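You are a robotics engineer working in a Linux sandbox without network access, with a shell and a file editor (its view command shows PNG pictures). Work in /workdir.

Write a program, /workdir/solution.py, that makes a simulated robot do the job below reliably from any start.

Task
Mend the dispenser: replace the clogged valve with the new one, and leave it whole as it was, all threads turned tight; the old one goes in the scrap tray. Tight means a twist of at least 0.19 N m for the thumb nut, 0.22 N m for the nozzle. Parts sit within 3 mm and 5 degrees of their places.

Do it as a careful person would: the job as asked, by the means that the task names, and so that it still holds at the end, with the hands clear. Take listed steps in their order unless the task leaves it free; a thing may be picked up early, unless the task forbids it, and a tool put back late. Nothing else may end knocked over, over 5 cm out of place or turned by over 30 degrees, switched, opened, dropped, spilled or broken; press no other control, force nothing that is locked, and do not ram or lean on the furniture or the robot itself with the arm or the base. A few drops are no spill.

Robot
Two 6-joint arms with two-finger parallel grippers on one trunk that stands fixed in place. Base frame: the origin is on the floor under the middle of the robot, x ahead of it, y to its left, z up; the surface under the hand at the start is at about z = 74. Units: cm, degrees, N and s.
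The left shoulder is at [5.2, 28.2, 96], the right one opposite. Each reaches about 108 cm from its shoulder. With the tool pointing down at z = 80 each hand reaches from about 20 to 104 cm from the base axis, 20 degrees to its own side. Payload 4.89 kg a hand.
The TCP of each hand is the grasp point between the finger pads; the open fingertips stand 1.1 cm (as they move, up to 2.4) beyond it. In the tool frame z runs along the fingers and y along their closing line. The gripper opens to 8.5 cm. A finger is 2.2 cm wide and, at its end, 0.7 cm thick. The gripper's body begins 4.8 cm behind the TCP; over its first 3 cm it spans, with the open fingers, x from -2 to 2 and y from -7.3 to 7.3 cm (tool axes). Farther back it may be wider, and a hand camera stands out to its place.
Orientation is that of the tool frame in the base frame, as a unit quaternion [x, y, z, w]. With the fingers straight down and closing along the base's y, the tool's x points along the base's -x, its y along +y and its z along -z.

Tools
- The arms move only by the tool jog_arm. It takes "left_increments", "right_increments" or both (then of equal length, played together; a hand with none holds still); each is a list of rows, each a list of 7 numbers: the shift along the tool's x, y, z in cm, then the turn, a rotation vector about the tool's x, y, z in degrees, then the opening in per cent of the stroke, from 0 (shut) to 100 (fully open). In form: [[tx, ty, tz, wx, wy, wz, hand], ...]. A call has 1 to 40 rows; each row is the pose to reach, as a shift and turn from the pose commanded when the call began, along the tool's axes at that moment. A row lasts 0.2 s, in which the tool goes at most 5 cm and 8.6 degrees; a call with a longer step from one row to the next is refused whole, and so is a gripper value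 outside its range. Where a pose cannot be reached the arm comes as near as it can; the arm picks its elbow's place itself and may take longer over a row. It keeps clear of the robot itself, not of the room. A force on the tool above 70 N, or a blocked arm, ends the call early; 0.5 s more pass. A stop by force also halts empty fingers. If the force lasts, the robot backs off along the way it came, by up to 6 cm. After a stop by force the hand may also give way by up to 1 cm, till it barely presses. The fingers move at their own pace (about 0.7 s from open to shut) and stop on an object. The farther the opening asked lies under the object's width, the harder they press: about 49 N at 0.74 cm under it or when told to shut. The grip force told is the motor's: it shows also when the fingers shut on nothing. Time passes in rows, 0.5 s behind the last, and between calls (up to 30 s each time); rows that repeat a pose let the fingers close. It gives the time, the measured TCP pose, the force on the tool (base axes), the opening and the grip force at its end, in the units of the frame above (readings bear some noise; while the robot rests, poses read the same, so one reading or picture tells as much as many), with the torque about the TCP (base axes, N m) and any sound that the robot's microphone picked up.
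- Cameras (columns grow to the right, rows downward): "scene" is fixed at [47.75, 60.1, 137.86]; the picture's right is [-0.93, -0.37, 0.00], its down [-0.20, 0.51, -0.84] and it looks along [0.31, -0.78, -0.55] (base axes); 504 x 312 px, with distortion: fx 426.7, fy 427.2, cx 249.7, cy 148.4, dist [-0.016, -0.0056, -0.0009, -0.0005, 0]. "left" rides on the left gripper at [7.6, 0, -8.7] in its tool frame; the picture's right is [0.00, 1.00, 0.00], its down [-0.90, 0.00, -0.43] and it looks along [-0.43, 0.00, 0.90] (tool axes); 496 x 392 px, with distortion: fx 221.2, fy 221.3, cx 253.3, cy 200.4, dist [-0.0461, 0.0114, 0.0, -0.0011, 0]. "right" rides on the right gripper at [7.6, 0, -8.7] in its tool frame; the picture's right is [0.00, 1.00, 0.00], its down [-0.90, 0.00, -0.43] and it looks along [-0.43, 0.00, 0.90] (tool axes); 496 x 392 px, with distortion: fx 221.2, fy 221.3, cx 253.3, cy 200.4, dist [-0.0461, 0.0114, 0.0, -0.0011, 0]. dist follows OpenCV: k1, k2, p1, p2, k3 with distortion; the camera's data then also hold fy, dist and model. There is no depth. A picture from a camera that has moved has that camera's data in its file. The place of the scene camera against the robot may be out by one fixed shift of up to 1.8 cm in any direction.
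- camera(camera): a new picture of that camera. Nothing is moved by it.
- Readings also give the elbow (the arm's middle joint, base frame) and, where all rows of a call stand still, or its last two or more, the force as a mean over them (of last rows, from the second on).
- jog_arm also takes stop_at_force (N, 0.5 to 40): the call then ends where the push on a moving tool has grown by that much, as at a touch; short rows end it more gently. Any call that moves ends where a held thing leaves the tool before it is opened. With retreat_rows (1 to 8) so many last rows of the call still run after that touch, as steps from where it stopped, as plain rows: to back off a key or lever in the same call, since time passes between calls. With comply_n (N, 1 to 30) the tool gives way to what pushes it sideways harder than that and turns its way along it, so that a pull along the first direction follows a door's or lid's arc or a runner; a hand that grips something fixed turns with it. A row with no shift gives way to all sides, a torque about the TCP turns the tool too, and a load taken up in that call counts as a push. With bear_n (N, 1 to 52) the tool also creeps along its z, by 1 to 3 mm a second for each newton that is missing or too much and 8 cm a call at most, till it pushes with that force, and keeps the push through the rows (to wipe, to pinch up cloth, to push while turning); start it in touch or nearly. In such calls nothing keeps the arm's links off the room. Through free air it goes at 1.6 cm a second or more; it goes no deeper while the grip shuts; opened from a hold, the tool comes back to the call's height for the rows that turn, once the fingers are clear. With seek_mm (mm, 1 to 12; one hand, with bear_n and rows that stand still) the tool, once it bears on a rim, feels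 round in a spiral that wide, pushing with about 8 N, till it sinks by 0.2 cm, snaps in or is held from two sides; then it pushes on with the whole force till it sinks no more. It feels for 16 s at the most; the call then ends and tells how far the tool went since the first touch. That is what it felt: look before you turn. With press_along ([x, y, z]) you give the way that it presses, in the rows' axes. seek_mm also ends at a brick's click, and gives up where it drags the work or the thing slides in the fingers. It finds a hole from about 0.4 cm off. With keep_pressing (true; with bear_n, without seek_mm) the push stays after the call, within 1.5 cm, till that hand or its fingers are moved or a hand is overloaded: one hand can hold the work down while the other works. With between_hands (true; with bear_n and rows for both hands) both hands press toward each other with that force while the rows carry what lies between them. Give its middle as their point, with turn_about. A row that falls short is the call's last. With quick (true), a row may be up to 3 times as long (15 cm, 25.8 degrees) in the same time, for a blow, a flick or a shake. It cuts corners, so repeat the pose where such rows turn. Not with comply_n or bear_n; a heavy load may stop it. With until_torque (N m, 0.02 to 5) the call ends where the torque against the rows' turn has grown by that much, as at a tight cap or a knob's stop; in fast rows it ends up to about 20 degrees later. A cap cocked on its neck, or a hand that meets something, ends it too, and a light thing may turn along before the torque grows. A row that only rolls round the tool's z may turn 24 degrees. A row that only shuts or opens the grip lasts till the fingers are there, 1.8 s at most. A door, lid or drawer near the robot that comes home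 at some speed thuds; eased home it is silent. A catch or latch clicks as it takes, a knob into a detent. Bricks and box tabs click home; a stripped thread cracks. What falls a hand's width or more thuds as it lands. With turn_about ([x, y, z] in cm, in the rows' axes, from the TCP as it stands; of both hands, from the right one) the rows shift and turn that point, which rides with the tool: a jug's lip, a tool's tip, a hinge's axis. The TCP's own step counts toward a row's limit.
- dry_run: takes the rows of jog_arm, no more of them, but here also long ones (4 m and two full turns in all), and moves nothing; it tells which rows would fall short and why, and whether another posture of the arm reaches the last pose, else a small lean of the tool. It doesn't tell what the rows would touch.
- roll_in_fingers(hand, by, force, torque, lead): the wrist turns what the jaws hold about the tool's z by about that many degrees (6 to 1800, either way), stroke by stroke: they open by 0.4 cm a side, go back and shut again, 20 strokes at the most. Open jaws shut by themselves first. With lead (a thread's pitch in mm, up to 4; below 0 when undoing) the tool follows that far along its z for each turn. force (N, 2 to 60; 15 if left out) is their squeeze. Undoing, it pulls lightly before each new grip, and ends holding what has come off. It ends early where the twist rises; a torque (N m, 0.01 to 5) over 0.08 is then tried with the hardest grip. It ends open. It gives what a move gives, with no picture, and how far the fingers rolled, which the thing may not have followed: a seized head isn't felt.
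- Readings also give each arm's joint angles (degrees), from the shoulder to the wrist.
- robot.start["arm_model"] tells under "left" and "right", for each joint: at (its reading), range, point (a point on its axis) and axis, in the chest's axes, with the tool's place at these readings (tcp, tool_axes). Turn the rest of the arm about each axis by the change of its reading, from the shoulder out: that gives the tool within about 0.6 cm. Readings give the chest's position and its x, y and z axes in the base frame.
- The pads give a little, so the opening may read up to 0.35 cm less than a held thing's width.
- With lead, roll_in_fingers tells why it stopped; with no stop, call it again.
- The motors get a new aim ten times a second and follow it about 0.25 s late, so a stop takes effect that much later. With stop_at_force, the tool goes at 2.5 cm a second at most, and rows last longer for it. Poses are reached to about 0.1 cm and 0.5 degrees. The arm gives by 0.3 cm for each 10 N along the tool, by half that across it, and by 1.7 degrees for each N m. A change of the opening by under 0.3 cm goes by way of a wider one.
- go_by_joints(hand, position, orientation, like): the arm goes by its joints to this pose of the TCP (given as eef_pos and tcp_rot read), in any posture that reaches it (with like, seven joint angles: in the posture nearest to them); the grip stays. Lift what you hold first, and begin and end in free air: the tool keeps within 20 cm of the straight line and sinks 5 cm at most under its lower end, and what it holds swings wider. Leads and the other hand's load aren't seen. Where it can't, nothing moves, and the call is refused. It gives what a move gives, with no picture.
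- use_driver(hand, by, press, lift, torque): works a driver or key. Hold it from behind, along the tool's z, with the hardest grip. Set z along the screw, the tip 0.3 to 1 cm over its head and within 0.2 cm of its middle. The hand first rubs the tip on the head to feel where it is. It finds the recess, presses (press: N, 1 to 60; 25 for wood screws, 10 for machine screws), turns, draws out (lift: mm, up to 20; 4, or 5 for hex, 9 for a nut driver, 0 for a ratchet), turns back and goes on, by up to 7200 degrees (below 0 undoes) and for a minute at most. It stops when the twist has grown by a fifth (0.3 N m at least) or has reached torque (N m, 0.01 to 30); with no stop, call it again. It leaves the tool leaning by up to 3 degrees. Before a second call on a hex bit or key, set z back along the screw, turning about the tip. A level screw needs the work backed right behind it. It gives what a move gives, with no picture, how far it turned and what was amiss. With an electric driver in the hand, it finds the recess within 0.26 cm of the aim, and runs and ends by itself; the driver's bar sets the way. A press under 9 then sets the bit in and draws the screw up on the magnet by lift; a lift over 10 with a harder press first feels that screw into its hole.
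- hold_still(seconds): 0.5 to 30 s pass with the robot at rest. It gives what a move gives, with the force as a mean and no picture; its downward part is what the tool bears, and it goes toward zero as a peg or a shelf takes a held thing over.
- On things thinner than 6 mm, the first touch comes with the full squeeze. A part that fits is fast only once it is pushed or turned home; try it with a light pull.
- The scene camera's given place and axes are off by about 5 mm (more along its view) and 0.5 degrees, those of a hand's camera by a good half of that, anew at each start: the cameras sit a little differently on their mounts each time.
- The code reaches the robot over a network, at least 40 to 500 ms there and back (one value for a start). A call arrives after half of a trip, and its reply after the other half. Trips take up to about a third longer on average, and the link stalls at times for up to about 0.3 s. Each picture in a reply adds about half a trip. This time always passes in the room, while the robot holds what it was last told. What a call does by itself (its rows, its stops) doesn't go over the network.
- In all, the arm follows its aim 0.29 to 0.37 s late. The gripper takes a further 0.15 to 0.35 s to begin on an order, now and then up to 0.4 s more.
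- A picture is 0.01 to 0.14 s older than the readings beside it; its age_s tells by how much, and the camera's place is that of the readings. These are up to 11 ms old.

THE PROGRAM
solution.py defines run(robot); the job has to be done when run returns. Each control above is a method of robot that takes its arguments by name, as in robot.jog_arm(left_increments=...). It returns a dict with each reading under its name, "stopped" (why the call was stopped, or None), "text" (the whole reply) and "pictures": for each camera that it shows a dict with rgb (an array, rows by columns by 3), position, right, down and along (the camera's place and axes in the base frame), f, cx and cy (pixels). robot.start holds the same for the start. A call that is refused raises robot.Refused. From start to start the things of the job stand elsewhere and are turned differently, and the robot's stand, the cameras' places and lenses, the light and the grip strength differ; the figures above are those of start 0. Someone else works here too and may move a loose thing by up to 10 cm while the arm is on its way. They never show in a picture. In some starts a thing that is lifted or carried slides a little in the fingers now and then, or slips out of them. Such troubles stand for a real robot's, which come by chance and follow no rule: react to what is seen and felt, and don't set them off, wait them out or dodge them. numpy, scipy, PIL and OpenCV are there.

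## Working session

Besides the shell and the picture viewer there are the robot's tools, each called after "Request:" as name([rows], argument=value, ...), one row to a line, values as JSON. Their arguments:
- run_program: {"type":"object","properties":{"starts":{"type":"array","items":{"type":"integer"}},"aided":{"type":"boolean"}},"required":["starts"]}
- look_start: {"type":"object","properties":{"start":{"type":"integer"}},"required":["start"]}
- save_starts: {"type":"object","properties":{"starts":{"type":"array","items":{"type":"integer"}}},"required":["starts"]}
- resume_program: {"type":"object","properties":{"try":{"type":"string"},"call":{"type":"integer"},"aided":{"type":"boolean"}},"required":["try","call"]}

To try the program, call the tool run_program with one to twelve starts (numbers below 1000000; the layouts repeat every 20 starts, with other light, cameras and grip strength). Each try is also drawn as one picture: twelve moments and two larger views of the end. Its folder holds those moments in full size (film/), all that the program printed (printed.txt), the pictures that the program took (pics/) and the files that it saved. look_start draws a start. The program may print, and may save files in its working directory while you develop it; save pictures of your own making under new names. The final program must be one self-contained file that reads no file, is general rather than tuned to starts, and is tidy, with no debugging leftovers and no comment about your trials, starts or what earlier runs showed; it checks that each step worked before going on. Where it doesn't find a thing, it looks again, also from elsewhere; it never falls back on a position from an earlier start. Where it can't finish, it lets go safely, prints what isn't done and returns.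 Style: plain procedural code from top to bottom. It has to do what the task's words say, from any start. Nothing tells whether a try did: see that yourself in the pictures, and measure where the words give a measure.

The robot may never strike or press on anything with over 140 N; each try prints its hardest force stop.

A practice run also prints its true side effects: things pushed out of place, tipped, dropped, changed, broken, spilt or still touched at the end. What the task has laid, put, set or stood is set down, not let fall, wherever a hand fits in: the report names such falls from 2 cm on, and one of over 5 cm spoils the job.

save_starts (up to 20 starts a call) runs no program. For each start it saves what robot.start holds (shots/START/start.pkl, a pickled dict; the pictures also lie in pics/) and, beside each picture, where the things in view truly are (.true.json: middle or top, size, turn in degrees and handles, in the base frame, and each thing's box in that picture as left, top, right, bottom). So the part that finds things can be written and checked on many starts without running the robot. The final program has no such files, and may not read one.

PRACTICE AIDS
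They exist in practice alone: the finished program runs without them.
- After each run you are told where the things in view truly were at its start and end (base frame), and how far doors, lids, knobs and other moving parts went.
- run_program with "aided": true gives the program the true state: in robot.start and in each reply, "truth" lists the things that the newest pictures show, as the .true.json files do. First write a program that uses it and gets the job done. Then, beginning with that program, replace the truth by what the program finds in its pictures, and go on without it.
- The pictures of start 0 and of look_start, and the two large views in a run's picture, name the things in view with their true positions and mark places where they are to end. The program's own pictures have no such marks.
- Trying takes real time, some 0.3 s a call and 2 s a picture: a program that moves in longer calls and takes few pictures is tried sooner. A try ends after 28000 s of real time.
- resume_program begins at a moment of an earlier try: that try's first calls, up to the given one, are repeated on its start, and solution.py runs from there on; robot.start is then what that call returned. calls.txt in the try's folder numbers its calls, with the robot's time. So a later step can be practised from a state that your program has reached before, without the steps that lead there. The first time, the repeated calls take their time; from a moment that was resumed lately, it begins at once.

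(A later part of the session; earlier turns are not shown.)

```bash
cd /workdir && cp dev/sol.py solution.py && wc -l solution.py && sed -n 1,420p solution.py
```

```text
1231 solution.py
"""Replaces the dispenser's clogged valve, with the left hand and the camera that rides on it.

Units are cm, degrees, N and N m. An aim of the hand is (x, y, z, yaw, lean), where yaw 0 and lean 0
is straight down. A pose of a thing is (x, y, z of its middle, azimuth, tilt).
"""
from itertools import product
from types import SimpleNamespace

import cv2
import numpy as np
from scipy.ndimage import binary_fill_holes
from scipy.optimize import least_squares
from scipy.spatial.transform import Rotation


class Mishap(Exception):
    """A step went wrong and can be tried again."""


class Unfinished(Exception):
    """The job cannot go on."""


job = SimpleNamespace()

DOWN = np.diag([-1.0, 1.0, -1.0])
OPEN = 8.5
UP = np.array([0, 0, 1.0, 0, 0])

# The dispenser: distances from its post, and heights above the table.
STUD_AT, SOCKET_AT = 6.4, 3.2
BASE_TOP, BLOCK_TOP, STUD_TOP, POST_TOP = 0.6, 5.6, 10.3, 12.4
TRAY_FLOOR = 0.4

# Maps of the table are indexed [y, x].
CELL = 0.2
CORNER = np.array([20.0, -60.0])
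GRID = CORNER + CELL * np.dstack(np.meshgrid(np.arange(550), np.arange(650)))


# ---------------------------------------------------------------- shapes of the things

def round_outline(profile, bores):
    """Edges of a turned part: rows of point, tangent, two face normals, fewest and most faces seen, length."""
    profile = np.array([(0, 0), *profile, (0, profile[-1][1])], float)
    profile[:, 1] -= profile[-1, 1] / 2
    steps = np.diff(profile, axis=0)
    normals = steps[:, ::-1] * [1, -1] / np.linalg.norm(steps, axis=1)[:, None]
    circles = [((radius, profile[end, 1]), normals[end], normals[end], 2) for radius, end in bores]
    for k in range(1, len(steps)):
        convex = steps[k - 1, 0] * steps[k, 1] > steps[k - 1, 1] * steps[k, 0]
        circles.append((profile[k], normals[k - 1], normals[k], 1 if convex else 2))
    rows = []
    for point, first, second, fewest in circles:
        count = max(12, int(point[0] * 16))
        for a in np.arange(count) * 2 * np.pi / count:
            rows.append([*spun(point, a), -np.sin(a), np.cos(a), 0, *spun(first, a), *spun(second, a),
                         fewest, 2, 2 * np.pi * point[0] / count])
    for k in np.flatnonzero(steps[:, 1] > 0):
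        length = np.linalg.norm(steps[k])
        count = int(np.ceil(length / 0.8))
        for a in np.arange(20) * np.pi / 10:
            for share in (np.arange(count) + 0.5) / count:
                rows.append([*spun(profile[k] + share * steps[k], a), *spun(steps[k] / length, a),
                             *spun(normals[k], a - np.pi / 20), *spun(normals[k], a + np.pi / 20),
                             1, 1, length / count])
    return np.array(rows, np.float32)


def spun(pair, angle):
    return pair[0] * np.cos(angle), pair[0] * np.sin(angle), pair[1]


def box_outline(size, holes=()):
    """Edges of a flat box and of the holes along its top, in the rows of round_outline."""
    half, unit, rows = np.array(size) / 2, np.eye(3), []
    for along, across in ((0, 1), (1, 0)):
        count = int(size[along] / 0.7)
        for side, up in ((-1, -1), (-1, 1), (1, -1), (1, 1)):
            for share in (np.arange(count) + 0.5) / count * 2 - 1:
                point = half * (share * unit[along] + side * unit[across] + up * unit[2])
                rows.append([*point, *unit[along], *(side * unit[across]), 0, 0, up, 1, 2, 0.3])
    for x, radius in holes:
        for a in np.arange(16) * np.pi / 8:
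            rows.append([x + radius * np.cos(a), radius * np.sin(a), half[2], -np.sin(a), np.cos(a), 0,
                         0, 0, 1, 0, 0, 1, 2, 2, radius * np.pi / 4])
    return np.array(rows, np.float32)


# width and height: its size. band: the stretch of its height that the fingers can hold, grip: the best height there.
# rests: the tilts at which it can lie. seat and pin: where its foot belongs, and the top of what it goes onto.
# pitch, thread: of its thread and the length engaged, twist: the torque at which it counts as tight.
# colours: the ranges of its hue, chroma and glow (see prepare).
ANY = (-999, 999)
NOZZLE = dict(name='nozzle', width=3.95, height=5.8, band=(0, 2.05), grip=1.25, rests=(0, 104, 180),
              seat=8.4, pin=POST_TOP, pitch=0.15, thread=0.35, twist=0.22, colours=(ANY, (0, 0.35), (-9, -0.3)),
              outline=round_outline([(2, 0), (2, 2.05), (1.2, 5.8)], [(1, -1), (1.6, 0)]))
DIFFUSER = dict(name='diffuser', width=2.8, height=1.9, band=(0, 0.82), grip=0.8, rests=(0, 90, 180),
                seat=8.4, pin=POST_TOP, colours=(ANY, (0, 0.3), ANY),
                outline=round_outline([(1.39, 0), (1.39, 0.82), (0.96, 1.9)], [(0.64, -1), (0.64, 0)]))
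NUT = dict(name='thumb nut', width=2.55, height=1.5, band=(0.52, 1.5), grip=1.15, rests=(0, 90, 180),
           seat=8.4, pin=STUD_TOP, pitch=0.1, thread=0.6, twist=0.19, colours=((60, 120), (0.3, 9), ANY),
           outline=round_outline([(0.7, 0), (0.7, 0.52), (1.27, 0.52), (1.27, 1.5)], [(0.34, -1), (0.34, 0)]))
PLATE = dict(name='clamp plate', width=4.4, height=0.8, band=(0, 0.8), grip=0.8, rests=(0,), round=False,
             seat=7.6, pin=POST_TOP, colours=(ANY, (0, 0.3), ANY),
             outline=box_outline((16, 4.4, 0.8), [(-STUD_AT, 0.35), (0, 0.68), (STUD_AT, 0.35)]))
NEW_VALVE = dict(name='new valve', width=2.2, height=4.2, band=(0, 4.2), grip=3.3, rests=(0, 90),
                 seat=3.4, pin=BLOCK_TOP, colours=((28, 64), (0.4, 9), (0.2, 9)),
                 outline=round_outline([(1.07, 0), (1.07, 4.2)], [(0.37, -1)]))
OLD_VALVE = dict(NEW_VALVE, name='clogged valve', colours=((24, 66), (0.3, 9), (-9, 0.6)))
TRAY = dict(name='scrap tray', height=2.8, rests=(0,), round=False, colours=((-15, 24), (0.45, 9), ANY),
            outline=box_outline((11, 9, 2.8)))


def new_thing(kind):
    thing = SimpleNamespace(**{'round': True, 'pitch': 0, 'thread': 0, **kind})
    thing.pose = thing.home = None
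    thing.fitted = thing.lost = thing.doubtful = thing.fell = False
    return thing


def attitude(poses):
    return Rotation.from_euler('ZY', np.asarray(poses)[..., 3:5], degrees=True).as_matrix()


def surface(thing, pose):
    return pose[:3] + thing.outline[:, :3] @ attitude(pose).T


def rest_height(thing, tilt):
    return -surface(thing, np.array([0, 0, 0, 0, tilt]))[:, 2].min()


def direction(angle):
    return np.array([np.cos(np.radians(angle)), np.sin(np.radians(angle))])


def angle_of(vector):
    return np.degrees(np.arctan2(vector[..., 1], vector[..., 0]))


def wrapped(angle):
    return (angle + 180) % 360 - 180


def apart(first, second):
    return np.linalg.norm(first[..., :2] - second[..., :2], axis=-1)


def on_axis(distance):
    """The point of the dispenser's long axis at that distance from the post."""
    return job.centre + distance * direction(job.heading)


def home_pose(part, above=0.0):
    return np.array([*part.home, job.table + part.seat + above + part.height / 2, job.heading, 0])


def is_upright(part):
    return abs(part.pose[4]) < 8


def is_on_pin(part):
    return (part.home is not None and apart(part.pose, part.home) < 0.5 and is_upright(part)
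            and part.pose[2] - part.height / 2 < job.table + part.pin - 0.3)


# ---------------------------------------------------------------- seeing

def prepare(picture):
    """Colours (against the table's) and edge directions of a picture, without what the fingers hide."""
    light = np.log(picture['rgb'].astype(np.float32) + 15)
    if job.cast is None:
        job.cast = np.median(light[20:230, 120:380].reshape(-1, 3), axis=0)
    red, green, blue = np.moveaxis(light - job.cast, 2, 0)
    smooth = cv2.GaussianBlur(np.dstack([(red + green + blue) / 3, red - green, green - blue]), (0, 0), 0.6)
    chroma = np.hypot(smooth[..., 1], smooth[..., 2])
    gx, gy = cv2.Scharr(smooth, -1, 1, 0) / 32, cv2.Scharr(smooth, -1, 0, 1) / 32
    strength = np.sqrt((gx * gx + gy * gy).sum(2)) + 1e-6
    scale = strength * (cv2.GaussianBlur(strength, (0, 0), 2.5) + 0.015)
    rows, columns = np.indices(red.shape)
    x, y = (columns - picture['cx']) / picture['f'], (rows - picture['cy']) / picture['f']
    usable = y < 0 if job.held else (y < 0.13) | (abs(x) < 0.26) & (y < 0.56)
    edges = np.dstack([(gx * gx - gy * gy).sum(2) / scale, (2 * gx * gy).sum(2) / scale, np.ones_like(scale)])
    edges *= usable[..., None]
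    return SimpleNamespace(picture=picture, colours=(angle_of(smooth[..., 1:]), chroma, red + chroma),
                           redness=smooth[..., 1], strength=strength, usable=usable, edges=edges,
                           soft_edges=cv2.GaussianBlur(edges, (0, 0), 1.3))


def camera_pose(view, mount=None):
    picture = view.picture
    mount = job.mount if mount is None else mount
    frame = np.column_stack([picture['right'], picture['down'], picture['along']])
    return picture['position'] - job.shift + frame @ mount[:3], frame @ Rotation.from_rotvec(mount[3:]).as_matrix()


def to_pixels(view, points):
    picture = view.picture
    k1, k2, p1, p2, k3 = map(float, picture.get('dist', np.zeros(5)))
    depth = np.maximum(points[..., 2], 0.1)
    x, y = np.clip(points[..., 0] / depth, -2, 2), np.clip(points[..., 1] / depth, -2, 2)
    rr = x * x + y * y
    bend = 1 + rr * (k1 + rr * (k2 + rr * k3))
    return (picture['f'] * (x * bend + 2 * p1 * x * y + p2 * (rr + 2 * x * x)) + picture['cx'],
            picture.get('fy', picture['f']) * (y * bend + p1 * (rr + 2 * y * y) + 2 * p2 * x * y) + picture['cy'])


def project(view, points, mount=None):
    origin, frame = camera_pose(view, mount)
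    return to_pixels(view, (points - origin) @ frame)


def sample(image, pixels):
    columns, rows = (np.atleast_2d(values).astype(np.float32) for values in pixels)
    return cv2.remap(image.astype(np.float32, copy=False), columns, rows, cv2.INTER_LINEAR)


def map_pixels(view, z):
    """Where each cell of the map, at height z, lies in the picture."""
    return project(view, np.dstack([GRID, np.broadcast_to(z, GRID.shape[:2])]))


def coloured(view, thing):
    tests = [(low <= values) & (values < high) for values, (low, high) in zip(view.colours, thing.colours)]
    return (np.all(tests, axis=0) & view.usable).astype(np.float32)


def colour_match(views, thing, poses):
    """The share of the thing's body that shows its colour, in the view that shows most."""
    points = poses[:, None, :3] + 0.7 * thing.outline[::3, :3] @ attitude(poses).transpose(0, 2, 1)
    return np.max([sample(coloured(view, thing), project(view, points)).mean(1) for view in views], axis=0)


def seen_edges(view, thing, poses):
    """Pixels, directions and weights of the edges that each pose would show; a crease counts half."""
    rows = thing.outline
    origin, frame = camera_pose(view)
    turn = attitude(poses)
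    eye = np.einsum('pij,pi->pj', turn, origin - poses[:, :3]).astype(np.float32)
    faces = sum((eye @ rows[:, k:k + 3].T > (rows[:, :3] * rows[:, k:k + 3]).sum(1)).astype(np.int8) for k in (6, 9))
    seen = (faces >= rows[:, 12]) & (faces <= rows[:, 13])
    if thing.name == 'thumb nut':
        underside = thing.band[0] - thing.height / 2 + 0.02
        hub = (rows[:, 2] < underside) & (np.hypot(rows[:, 0], rows[:, 1]) < 1)
        share = (underside - rows[hub, 2]) / (eye[:, 2:] - rows[hub, 2] + 1e-6)
        crossing = rows[hub, :2] + share[..., None] * (eye[:, None, :2] - rows[hub, :2])
        seen[:, hub] &= (share < 0) | (np.linalg.norm(crossing, axis=2) > thing.width / 2)
    to_camera = (turn.transpose(0, 2, 1) @ frame).astype(np.float32)
    points, tangents = (rows[:, :3] - eye[:, None]) @ to_camera, rows[:, 3:6] @ to_camera
    du, dv = (tangents[..., k] - tangents[..., 2] * points[..., k] / points[..., 2] for k in (0, 1))
    return to_pixels(view, points), du, dv, seen * rows[:, 14] * np.where(faces == 1, np.float32(1), np.float32(0.5))


def edge_match(views, thing, poses, soft=False):
    """How well the pictures bear out each pose's edges, those of every direction: about 1 for a true pose."""
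    total = length = visible = 0
    for view in views:
        pixels, du, dv, weight = seen_edges(view, thing, poses)
        square = du * du + dv * dv + 1e-9
        cos, sin = (dv * dv - du * du) / square, -2 * du * dv / square
        found = sample(view.soft_edges if soft else view.edges, pixels)
        lobes = np.maximum(0, np.stack([cos, sin, -cos, -sin])) ** 2 * (weight * np.sqrt(square))
        total = total + (lobes * (found[..., 0] * cos + found[..., 1] * sin)).sum(2)
        length = length + lobes.sum(2)
        visible = visible + (lobes * found[..., 2]).sum(2)
    length = np.maximum(visible, 0.8 * length)
    each = (total + 0.03 * total.sum(0)) / (length + 0.03 * length.sum(0))
    return (each.mean(0) + each.min(0)) / 2


def refine(views, thing, seeds, spread):
    """The pose near the seeds whose edges match best, and its match."""
    chance = np.random.default_rng(0)
    best = np.atleast_2d(seeds)
    for step in range(7):
        poses = best[chance.integers(len(best), size=160 if step else 480)]
        poses = np.vstack([best, poses + chance.normal(size=poses.shape) * spread * 0.55 ** step])
        values = edge_match(views, thing, poses, soft=step < 2)
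        best = poses[np.argsort(-values)[:8 - step]]
    return best[0], float(values.max())


def play_of(thing, tilt, slide, rise=0.0):
    """The spread with which a pose of that tilt is refined."""
    turn = 3 if not thing.round else 12 if 8 < tilt < 172 else 0
    return np.array([slide, slide, rise, turn, 0])


def scattered_poses(view, thing, region, support, tilts):
    """Random poses at rest on the support, wherever the picture has edges and the thing's colour."""
    chance = np.random.default_rng(0)
    busy = cv2.dilate(cv2.GaussianBlur(view.strength, (0, 0), 1), np.ones((9, 9))) > 0.025
    likely = cv2.GaussianBlur(coloured(view, thing), (0, 0), 3) * (1 if thing is job.tray else busy)
    cells = region & (sample(likely, map_pixels(view, support + thing.height / 2)) > 0.3)
    places, poses = np.column_stack([GRID[cells], support[cells]]), []
    for tilt in tilts:
        count = min(len(places) * 2, 8000) if thing.round and tilt % 180 == 0 else min(len(places) * 24, 24000)
        points = places[chance.integers(max(len(places), 1), size=count)] + [0, 0, rest_height(thing, tilt)]
        poses.append(np.column_stack([points, chance.uniform(-180, 180, count), np.full(count, tilt)]))
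    return np.vstack(poses)


def likely_poses(view, thing, poses):
    """The best few of the poses, refined, as (match, pose)."""
    values = np.concatenate([edge_match([view], thing, poses[k:k + 3000], soft=True)
                             for k in range(0, len(poses), 3000)] + [[]])
    found = []
    while len(found) < 10 and values.max(initial=0) > 0.15:
        top = poses[values.argmax()]
        near = apart(poses, top) < 1.2
        alike = np.flatnonzero(near & (poses[:, 4] == top[4]))
        seeds = poses[alike[np.argsort(-values[alike])[:6]]]
        pose, value = refine([view], thing, seeds, play_of(thing, top[4], 0.25))
        found.append((value * min(1, 0.4 + colour_match([view], thing, pose[None])[0]), pose))
        values[near] = 0
    found.sort(key=lambda entry: -entry[0])
    return [(value, pose) for k, (value, pose) in enumerate(found)
            if all(apart(pose, other) > 1.5 for _, other in found[:k])]


def plain_cells(view):
    """The cells of the table's plane that the picture shows, and those of them that are bare."""
    pixels = map_pixels(view, job.table)
    seen = sample(view.usable, pixels) > 0.99
    return seen, seen & (sample(cv2.GaussianBlur(view.strength, (0, 0), 1), pixels) < 0.018)


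def look():
    view = prepare(job.robot.camera(camera='left')['pictures']['left'])
    view.tcp, view.axes = tcp(), tool_axes()
    seen, plain = plain_cells(view)
    job.bare[seen] = plain[seen]
    return view


# ---------------------------------------------------------------- room for the hand

def cells_of(points):
    return np.clip(np.rint((points[..., :2] - CORNER) / CELL).astype(np.int32), 0, np.array(GRID.shape[1::-1]) - 1)


def hull_of(points):
    return cv2.fillConvexPoly(np.zeros(GRID.shape[:2], np.uint8), cv2.convexHull(cells_of(points)), 1) > 0


def rectangle(centre, size, angle):
    return cv2.boxPoints((tuple(map(float, centre[:2])), size, float(angle)))


def disc(radius):
    return cv2.getStructuringElement(cv2.MORPH_ELLIPSE, (2 * round(radius / CELL) + 1,) * 2)


def distance_inside(mask):
    return cv2.distanceTransform(mask.astype(np.uint8), cv2.DIST_L2, 5) * CELL


def stamped(solids):
    """A map of the height above the table of solids, each given as its top and its points."""
    return np.max([np.float32(top) * hull_of(points) for top, points in solids], axis=0)


def solids_of(parts, but):
    shapes = [surface(part, part.pose) for part in parts
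              if part.pose is not None and part is not but and part is not job.held]
    return [(points[:, 2].max() - job.table, points) for points in shapes]


def supports(but=None):
    """A map of the height of the flat things that a part can lie on."""
    solids = [(BASE_TOP, rectangle(job.centre, (20, 9.5), job.heading)),
              (BLOCK_TOP, rectangle(job.centre, (15.8, 6.3), job.heading)), *solids_of([job.plate], but)]
    if job.tray.pose is not None and but is not job.tray:
        solids.append((TRAY_FLOOR, rectangle(job.tray.pose, (10.2, 8.2), job.tray.pose[3])))
    return job.table + stamped(solids)


def heights(margin=0.0, but=None):
    """A map of the height of everything known, grown sideways by the margin."""
    solids = [(POST_TOP, rectangle(job.centre, (1.2, 1.2), job.heading)), *solids_of(job.parts, but)]
    solids += [(STUD_TOP, rectangle(on_axis(at), (0.7, 0.7), job.heading)) for at in (-STUD_AT, STUD_AT)]
    solids += [(PLATE['seat'], rectangle(place, (2, 2), job.heading)) for place in job.kept_valves]
    field = np.maximum(stamped(solids), job.backdrop)
    if job.tray.pose is not None:
        outer, inner = (hull_of(rectangle(job.tray.pose, size, job.tray.pose[3])) for size in ((11, 9), (10.2, 8.2)))
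        field = np.maximum(field, np.float32(job.tray.height) * (outer & ~inner))
    field = np.maximum(job.table + field, supports(but))
    return cv2.dilate(field, disc(margin)) if margin else field


def tip_length(gap):
    """How far the fingertips stand beyond the TCP."""
    return float(np.interp(gap, [2.6, 4.4, 6, OPEN], [2.39, 2.19, 1.86, 1.07]))


def hand_points(gap, shut=None):
    """Points of the hand and what it holds, in the tool's axes; the fingers may shut down to the second gap."""
    tip, half = tip_length(gap if shut is None else shut), gap / 2
    slices = [(tip, 1.1, half, half + 0.7), (tip - 1.7, 1.1, half, half + 1.3), (tip - 3.7, 1.4, half, half + 2.4),
              (-3.2, 1.9, half * 0.6, half + 3), (-4.8, 2, 0, max(6.3, half + 3.1)), (-7.8, 3.8, 0, 6.3),
              (-14, 4.5, 0, 4.5), (-19, 5, 0, 5), (-24, 6, 0, 6)]
    points = [(x, side * y, z) for z, deep, inner, outer in slices for side in (-1, 1)
              for x in np.linspace(-deep, deep, int(deep * 2) + 2)
              for y in np.linspace(inner, outer, int(outer - inner) + 2)]
    points += [(x, y, -6.7) for x in (5, 6.5, 8, 9.5) for y in (-2.5, -1, 1, 2.5)]
    return np.vstack([points, job.held.body]) if job.held else np.array(points)


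def tool_frame(aims):
    return attitude(aims) @ DOWN


def lowest(field, aims, points):
    """For each aim, the z of the TCP at which one of the points would touch."""
    offsets = points @ tool_frame(aims).transpose(0, 2, 1)
    cells = cells_of(aims[:, None, :3] + offsets)
    return (field[cells[..., 1], cells[..., 0]] - offsets[..., 2]).max(1)
```

```bash
cd /workdir && sed -n 420,830p solution.py
```

```text
def overreach(aims):
    """By how much the wrist would be farther from the arm's base than the arm is long."""
    wrist = aims[..., :3] - 24.2 * tool_frame(aims)[..., 2]
    return apart(wrist, job.base) - 10.5 - np.sqrt(79.5 ** 2 - (wrist[..., 2] - job.shoulder[2]) ** 2)


def bearing(point):
    """The yaw at which the wrist's roll is in the middle of its range."""
    return angle_of(point[:2] - job.shoulder[:2])


def aims_at(point, offset, yaws, leans):
    """All aims within reach, of these yaws and leans, that bring the offset (tool axes) to the point."""
    yaws = wrapped(np.asarray(yaws, float) - bearing(point))
    aims = np.array([(*point[:3], bearing(point) + yaw, lean) for yaw in yaws for lean in leans])
    aims[:, :3] -= tool_frame(aims) @ offset
    return aims[(abs(aims[:, 3] - bearing(point)) < 167) & (overreach(aims + 7 * UP) < 0)]


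def roomiest(aims, costs, points, spare, but=None):
    """The cheapest aim that has room, raised by at most its spare height, and its cost; tight room costs extra."""
    best = np.inf, None
    for margin, extra in ((1.0, 0), (0.5, 12), (0.1, 35)) if len(aims) else ():
        rise = np.maximum(0, lowest(heights(margin, but), aims, points) + 0.1 - aims[:, 2])
        totals = np.where(rise <= spare, costs + extra + 20 * rise, np.inf)
        k = totals.argmin()
        if totals[k] < best[0]:
            best = totals[k], aims[k] + rise[k] * UP
    return best


def free_spots(near, room, length=0.0, kept=None):
    """Bare places near a point, best first, with that much room around them or around a line along the dispenser."""
    free = job.bare & (job.inland > 0) & (heights() < job.table + 0.1)
    if kept is not None:
        free &= ~hull_of(kept)
    space = distance_inside(free)
    line = [cells_of(GRID + share * length * direction(job.heading)) for share in np.linspace(-0.5, 0.5, 5)]
    space = np.min([space[cells[..., 1], cells[..., 0]] for cells in line], axis=0)
    costs = (apart(GRID, near) + 12 * np.maximum(0, room - space) + 2 * np.maximum(0, 14 - job.inland)
             + 10 * np.maximum(0, apart(GRID, job.base) - 83) + 2 * np.maximum(0, GRID[..., 0] - job.centre[0])
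             + 3 * np.maximum(0, apart(GRID, job.centre) - 20))
    costs[space < 2.5] = np.inf
    for spot in job.bad_spots:
        costs[apart(GRID, spot) < 6] = np.inf
    spots = []
    while len(spots) < 20 and np.isfinite(costs.min()):
        spots.append(GRID[np.unravel_index(costs.argmin(), costs.shape)])
        costs[apart(GRID, spots[-1]) < 3] = np.inf
    if not spots:
        raise Unfinished('there is no bare place on the table')
    return spots


# ---------------------------------------------------------------- moving

def tcp():
    return np.array(job.now['left_eef_pos'], float)


def tool_axes():
    return Rotation.from_quat(job.now['left_tcp_rot']).as_matrix()


def measured_aim():
    axes, joints = tool_axes(), job.now['left_joint angles']
    rolled = joints[6] - joints[0]
    yaw = rolled + wrapped(angle_of(axes[:, 1]) - 90 - rolled)
    return np.array([*tcp(), yaw, np.degrees(np.arctan2(axes[2, 0], -axes[2, 2]))])


def straighten():
    """Takes out a sideways lean that the hand was left with."""
    skew = Rotation.from_matrix(job.frame.T @ tool_frame(job.aim)).as_rotvec(degrees=True)
    if np.linalg.norm(skew) > 1:
        shares = np.linspace(0, 1, int(np.linalg.norm(skew) / 5) + 2)[1:]
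        rows = [[0, 0, 0, *map(float, skew * share), float(job.gap / OPEN * 100)] for share in shares]
        job.now, job.frame = job.robot.jog_arm(left_increments=rows), tool_frame(job.aim)


def play(aims, gaps=None, **options):
    """Moves the hand through the aims, one a row, keeps track of what it was last told, and tells if it was stopped."""
    straighten()
    aims = np.array(aims)
    gaps = np.broadcast_to(job.gap if gaps is None else gaps, len(aims))
    for first in range(0, len(aims), 40):
        start, rows, turn = job.aim, [], np.zeros(3)
        for aim, gap in zip(aims[first:first + 40], gaps[first:]):
            short = Rotation.from_matrix(job.frame.T @ tool_frame(aim)).as_rotvec(degrees=True)
            ways = [short * (1 + laps * 360 / (np.linalg.norm(short) + 1e-9)) for laps in (0, -1, 1)]
            turn = min(ways, key=lambda way: np.linalg.norm(way - turn))
            rows.append([*map(float, job.frame.T @ (aim[:3] - start[:3])), *map(float, turn), float(gap / OPEN * 100)])
        job.now = job.robot.jog_arm(left_increments=rows, **options)
        job.aim, job.frame, job.gap = aim.copy(), tool_frame(aim), gap
        stopped = job.now['stopped']
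        if stopped or 'bear_n' in options or 'out of reach' in job.now['text']:
            catch_up(start, 'stop_at_force' in options or 'until_torque' in options)
        if job.held:
            check_hold(job.held)
        if stopped:
            return True
    return False


def check_hold(part):
    """Raises a mishap if the part has left the fingers, or has swung round between them."""
    span = job.now['left_finger_gap']
    if span > part.span - 0.5 and 'left the tool' not in (job.now['stopped'] or ''):
        return
    if span > 0.5 and job.now['left_finger_force'] > 15:
        part.span, part.lean = span, 0
        part.body = np.vstack([part.body, part.offset + [0, 0, np.ptp(part.body, axis=0).max() / 2]])
        raise Mishap('it swung round in the fingers')
    part.pose[:2], part.fell, job.held = tcp()[:2], True, None
    raise Mishap('it slipped out of the fingers')


def catch_up(start, on_course):
    """After a call that ended early, the hand's aim is where it stands."""
    measured, course = measured_aim(), job.aim[:3] - start[:3]
    if not on_course:
        job.aim, job.frame = measured, tool_axes()
        return
    if np.linalg.norm(course) > 0.3:
        measured[:3] = start[:3] + course * ((tcp() - start[:3]) @ course) / (course @ course)
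    else:
        measured[:2] = job.aim[:2]
    job.aim[:3] = measured[:3]
    if abs(measured[3] - job.aim[3]) > 1:
        job.aim[3] = measured[3]
    job.frame = tool_frame(job.aim)


def glide(corners, gap=None):
    """Moves smoothly through free air along the corners, slower where the way bends."""
    way = np.vstack([job.aim, *corners])
    steps = np.diff(way, axis=0)
    lengths = np.linalg.norm(steps[:, :3], axis=1)
    units = steps[:, :3] / np.maximum(lengths, 0.2)[:, None]
    bends = np.r_[0, 2 * np.linalg.norm(np.diff(units, axis=0), axis=1)]
    efforts = np.maximum(lengths / 3, np.hypot(steps[:, 3], steps[:, 4]) / 7.5)
    clock = np.r_[0, np.cumsum(np.column_stack([bends, efforts]).ravel() + 1e-6)]
    pace = np.r_[0.35, 0.7, np.ones(int(max(0, np.ceil(clock[-1] - 2.2)))), 0.7, 0.35, 0.1]
    ticks = np.cumsum(pace) / pace.sum() * clock[-1]
    aims = np.column_stack([np.interp(ticks, clock, values) for values in np.repeat(way, 2, axis=0)[:-1].T])
    gaps = None if gap is None else np.where(ticks >= clock[2] * (len(corners) > 1), gap, job.gap)
    if play(aims, gaps):
        raise Mishap('the hand met something on its way')
    if np.linalg.norm(job.now['left_wrist_force']) < 3:
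        job.aim[:3] += 0.3 * (tcp() - job.aim[:3])
        drift = Rotation.from_matrix(tool_axes() @ job.frame.T).as_rotvec()
        job.frame = Rotation.from_rotvec(drift * (1 if np.linalg.norm(drift) > 0.012 else 0.4)).as_matrix() @ job.frame


def travel(goal, gap=None):
    """Goes low over whatever is in the way, to the goal or as near above it as there is safe room.

    A steep lean is taken up and given up on the spot, since it is safe at some yaws only.
    """
    start, end = (np.array([*aim[:4], np.clip(aim[4], -32, 32)]) for aim in (job.aim, goal))
    way = np.vstack([np.linspace(job.aim, start, int(abs(job.aim[4] - start[4]) / 2)), np.linspace(start, end, 41),
                     np.linspace(goal, end, int(np.ceil(abs(goal[4] - end[4]) / 2)))[::-1]])
    inward = (job.base[:2] - way[:, :2]) / apart(way, job.base)[:, None]
    way[1:, :2] += (np.maximum(0, overreach(way))[:, None] * inward)[1:]
    if job.held:
        z = lowest(heights(1.0), way, hand_points(job.held.span)) + 0.9
    else:
        field = np.maximum(heights(1.5), job.table + NOZZLE['height'])
        z = np.maximum(*(lowest(field, way, hand_points(opening)) for opening in (job.gap, gap or job.gap))) + 1.2
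    z[0], z[-1] = max(z[0], job.aim[2]), max(z[-1], goal[2])
    k = 0
    while k < len(z) - 1:
        step = ((z[k + 1:] - z[k]) / np.arange(1, len(z) - k)).argmax() + 1
        z[k:k + step + 1] = np.linspace(z[k], z[k + step], step + 1)
        k += step
    way[:, 2] = z
    glide(way, gap)


def feel(z, force, step=0.3):
    """Moves slowly up or down to z, and tells if it met that force on the way."""
    count = int(np.ceil(abs(z - job.aim[2]) / step + 0.01))
    return play(np.linspace(job.aim, job.aim + (z - job.aim[2]) * UP, count + 1)[1:], stop_at_force=force)


def set_fingers(gap):
    play([job.aim] * 3, gap)


def let_go():
    span, job.held = job.held.span, None
    set_fingers(span + 1.2)


def peer(point, yaw, distance, lean=0):
    """A picture of the point from that far along the fingers, with about that yaw and lean, as reach allows."""
    for short in range(0, 60, 3):
        nearer = point - [*(short * direction(bearing(point))), 0]
        aims = aims_at(nearer, [0, 0, distance], yaw + np.arange(0, 360, 15), np.arange(-30, 31, 5))
        if len(aims):
            break
    rise = np.maximum(0, lowest(heights(1.5), aims, hand_points(OPEN)) + 1.2 - aims[:, 2])
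    costs = abs(wrapped(aims[:, 3] - yaw)) / 10 + abs(aims[:, 4] - lean) / 3 + 2 * rise
    travel(aims[costs.argmin()], None if job.held else OPEN)
    return look()


# ---------------------------------------------------------------- finding things

def find_dispenser(view):
    """The post's place and the long axis, from the nozzle with a thumb nut on either side, as (match, place, angle)."""
    nozzle, nut = new_thing(NOZZLE), new_thing(NUT)
    support = np.full(GRID.shape[:2], job.table + nozzle.seat)
    poses = scattered_poses(view, nozzle, apart(GRID, job.base) < 95, support, [0])
    angles, best = np.arange(0, 180, 2), (0, None, None)
    for value, pose in likely_poses(view, nozzle, poses)[:4]:
        ring = np.tile([*pose[:2], job.table + nut.seat + nut.height / 2, 0, 0], (2, len(angles), 1))
        ring[..., :2] += np.multiply.outer([-STUD_AT, STUD_AT], direction(angles).T)
        k = np.min([edge_match([view], nut, side, soft=True) for side in ring], axis=0).argmax()
        (first, second), values = zip(*(refine([view], nut, side[k], play_of(nut, 0, 0.3)) for side in ring))
        if min(value, *values) > best[0] and abs(apart(first, second) - 2 * STUD_AT) < 0.6:
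            best = min(value, *values), (first[:2] + second[:2]) / 2, angle_of(second - first)
    return best


def around_dispenser(cells):
    """The connected stretches of the cells that reach the dispenser's front and sides."""
    labels = cv2.connectedComponents(cells.astype(np.uint8), connectivity=4)[1]
    near = (abs(apart(GRID, job.centre) - 12) < 3) & (GRID[..., 0] < job.centre[0] + 3)
    return (cells & np.isin(labels, np.flatnonzero(np.bincount(labels[near]) * CELL ** 2 > 10))).astype(np.uint8)


def map_table(views):
    """Finds the table's top as the bare surface around the dispenser; what closes it off behind is taken to be tall."""
    plain = [plain_cells(view)[1] for view in views]
    core = np.any([cv2.dilate(around_dispenser(distance_inside(cells) > 2.2), disc(2.2)) for cells in plain], axis=0)
    if not core.any():
        raise Unfinished('the table could not be made out')
    bounds = hull_of(np.vstack([GRID[core], GRID[core] + [40, 0]]))
    top = np.any([around_dispenser(cells & bounds) for cells in plain], axis=0)
    behind = ~binary_fill_holes(top) & (GRID[..., 0] > job.centre[0] + 8) & (GRID[..., 1] < GRID[top][:, 1].max() - 3)
    tall = cv2.morphologyEx(behind.astype(np.uint8), cv2.MORPH_OPEN, np.ones((60, 60), np.uint8))
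    job.backdrop = np.minimum(27, 1.6 * CELL * np.cumsum(tall, axis=1)).astype(np.float32)
    job.inland = distance_inside(hull_of(GRID[top]))


def survey():
    """Looks over the table from above until the dispenser is found."""
    views, best = [], (0, None, None)
    for x, y in ((58, 8), (76, 8), (60, -12), (62, 28), (48, 8)):
        glide([np.array([x, y, job.table + 38, 0, 0])], OPEN)
        views.append(look())
        best = max(best, find_dispenser(views[-1]), key=lambda entry: entry[0])
        if len(views) > 1 and best[0] > 0.6:
            job.centre, job.heading = best[1:]
            return views
    raise Unfinished('the dispenser was not found')


def touch_table():
    """Measures the table's height with the fingertips."""
    gap = 2.6
    z = job.table + tip_length(gap)
    travel(np.array([*free_spots(job.centre, 6)[0], z, 0, 0]), gap)
    if not feel(z + 1.5, 4, 0.5) and feel(z - 2, 3):
        job.table = tcp()[2] - tip_length(gap)


def calibrate():
    """Fits the camera's mounting and the dispenser's place to pictures of the two thumb nuts from all sides."""
    nut = new_thing(NUT)
    top = job.table + nut.seat + nut.height
    views = [peer(np.array([*job.centre, top]), bearing(job.centre) + yaw, distance)
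             for yaw, distance in ((20, 20), (110, 10), (20, 10), (-70, 10), (-160, 10))]
    terms = np.vstack([np.hstack([view.axes, np.eye(3)[:, :2]]) for view in views])
    offsets = np.concatenate([view.picture['position'] - view.tcp for view in views])
    job.shift[:2] = np.linalg.lstsq(terms, offsets, rcond=None)[0][3:]
    for _ in range(2):
        marks = []
        for view in views:
            for at in (-STUD_AT, STUD_AT):
                pose, value = refine([view], nut, [*on_axis(at), top - nut.height / 2, 0, 0], play_of(nut, 0, 0.4))
                if value > 0.8:
                    marks.append((view, at, np.array(project(view, np.array([*pose[:2], top])))))
        if len(marks) < 5:
            raise Mishap('the thumb nuts were not seen well enough')
        start = np.r_[job.mount, job.centre, job.heading]
        fit = least_squares(mark_errors, start, args=(marks, top), loss='soft_l1', f_scale=0.3).x
        job.mount, job.centre, job.heading = fit[:6], fit[6:8], fit[8]


def mark_errors(guess, marks, top):
    errors = [project(view, np.array([*(guess[6:8] + at * direction(guess[8])), top]), guess[:6]) - pixel
              for view, at, pixel in marks]
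    return np.concatenate([*errors, guess[:3] / 1.5, guess[3:6] / 0.03])


def proposals(view, thing, ruled_out):
    """Poses at which the picture may show the thing: at rest on the table or on something flat, or on its pin."""
    region = (job.inland > 0) & (job.backdrop < 4) & (apart(GRID, job.centre) < 37)
    poses = scattered_poses(view, thing, region, supports(thing), thing.rests)
    if thing.home is not None:
        poses = np.vstack([poses, [home_pose(thing, above) for above in np.arange(0, thing.pin - thing.seat, 0.2)]])
    for pose in ruled_out:
        poses = poses[np.linalg.norm(poses[:, :3] - pose[:3], axis=1) > 1.8]
    return [pose for value, pose in likely_poses(view, thing, poses)[:3] if value > 0.45]


def ring_marks(views, pose, end):
    """How striped a valve is near its top (end 1) or its foot (end -1), where its two dark rings belong."""
    axis, along, total = attitude(pose)[:, 2], end * np.linspace(0.5, 1.8, 20), 0
    for view in views:
        facing = np.cross(np.cross(axis, camera_pose(view)[0] - pose[:3]), axis)
        turns = Rotation.from_rotvec(np.outer([-0.5, 0, 0.5], axis)).apply(facing / np.linalg.norm(facing))
        glow = sample(view.colours[2], project(view, pose[:3] + 1.07 * turns[:, None] + np.outer(along, axis))).mean(0)
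        total += np.std(glow - np.polyval(np.polyfit(along, glow, 1), along))
    return total


def evidence(views, thing, pose, value):
    """A match weighed by the length of the edges that it explains."""
    shown = (seen_edges(view, thing, pose[None]) for view in views)
    return (value - 0.35) * sum((weight * np.hypot(du, dv)).sum() for _, du, dv, weight in shown)


def identify(views, thing, guess):
    """The pose near the guess that fits the views best, and its match.

    The ways of lying flat on a support come first; a pose that leans on something has to fit clearly better.
    """
    foot = guess[2] - rest_height(thing, guess[4])
    on_pin = thing.home is not None and apart(guess, thing.home) < 0.3 and foot > job.table + thing.seat - 0.1
    levels = [z for z in np.unique(supports(thing)[apart(GRID, guess) < 1.5]) if abs(z - foot) < 1]
    fits = []
    for z, tilt in [(foot, 0)] if on_pin else product(levels or [foot], thing.rests):
        turns = np.arange(0, 360, 20) if thing.round and tilt % 180 else [0]
        seeds = np.array([[*guess[:2], z + rest_height(thing, tilt), guess[3] + turn, tilt] for turn in turns])
        pose = refine(views, thing, seeds, play_of(thing, tilt, 0.5, 0.5 * on_pin))[0]
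        fits.append(refine(views, thing, pose, play_of(thing, tilt, 0.12, 0.04) / [1, 1, 1, 2, 1]))
    pose, value = max(fits, key=lambda fit: evidence(views, thing, *fit))
    if thing is not job.tray:
        leaning, leaning_value = leaning_pose(views, thing, pose)
        if leaning_value - 0.15 > value:
            pose, value = leaning, leaning_value - 0.15
    if thing is job.new_valve and ring_marks(views, pose, 1) > ring_marks(views, pose, -1) * (1 if pose[4] else 1.5):
        pose = np.array([*pose[:3], pose[3] + 180, 180 - pose[4]])
    return pose, value * min(1, 0.5 + colour_match(views, thing, pose[None])[0]) + 0.08 * on_pin


def leaning_pose(views, thing, near):
    """The best pose of any tilt and height near that one, and its match."""
    if thing.round:
        ways = [(azimuth, tilt) for azimuth in range(0, 360, 30) for tilt in range(0, 181, 20)]
    else:
        ways = [(near[3], tilt) for tilt in range(-40, 41, 5)]
    pose = np.array([[*near[:3], *way] for way in ways])
    for spread in ([0.4, 0.4, 0.5, 8, 6], [0.15, 0.15, 0.2, 5, 5]):
        pose, value = refine(views, thing, pose, np.array(spread))
    if thing.round:
        pose[3:] = pose[3] + 180 * (wrapped(pose[4]) < 0), abs(wrapped(pose[4]))
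    return pose, value * (surface(thing, pose)[:, 2].min() > job.table - 0.25)


def examine(thing, guess):
    """The thing's pose and match, from close looks at the guess from above and at a slant from two sides."""
    nearest = on_axis(np.clip((guess[:2] - job.centre) @ direction(job.heading), -STUD_AT, STUD_AT))
    yaw = angle_of(nearest - guess[:2]) if 2 < apart(nearest, guess) < 13 else bearing(guess)
    distance = 8 if thing.round else 13
    return identify([peer(guess[:3], yaw + turn, distance, lean) for turn, lean in ((-60, -25), (0, 0), (60, -25))],
                    thing, guess)


def candidates(thing, views, ruled_out):
    """Examines where the thing may be: in the given views, then around where it last was, then all over the table."""
    last, thing.pose = job.centre if thing.pose is None else thing.pose[:2], None
    twins = [part.pose for part in job.parts if part.pose is not None and part.outline is thing.outline]
    around = [(job.centre + shift, yaw) for shift, yaw in (((-10, 0), 0), ((9, 0), 150), ((-5, 20), -30),
                                                          ((-5, -20), 0), ((14, 18), -30), ((12, -18), -30))]
    around.sort(key=lambda vantage: apart(vantage[0], last))
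    views, ruled_out = list(views), [*ruled_out, *twins]
    for place, yaw in [(last, bearing(last))] * (len(views) + 1) + around:
        view = views.pop(0) if views else peer(np.array([*place, job.table]), yaw, 23)
        for guess in proposals(view, thing, ruled_out):
            ruled_out.append(guess)
            pose, value = examine(thing, guess)
            if all(apart(pose, twin) > 1.5 for twin in twins):
                yield pose, value


def search(thing, views=(), ruled_out=()):
    """Finds a thing: the first clear match, or else the best fair one."""
    best = None, 0.45
    for found in candidates(thing, views, ruled_out):
        best = max(best, found, key=lambda fit: fit[1])
        if best[1] > 0.6:
            break
    if best[0] is None:
        raise Unfinished(f'the {thing.name} was not found')
    thing.pose, thing.lost = best[0], False


def confirm(thing, view):
    """Tells whether the picture shows the thing about where it is taken to be, and corrects that place."""
    pose, value = refine([view], thing, thing.pose, play_of(thing, thing.pose[4], 0.3))
    seen = value > 0.5 and apart(pose, thing.pose) < 1 and colour_match([view], thing, pose[None])[0] > 0.15
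    if seen:
        thing.pose = pose
    return seen
```

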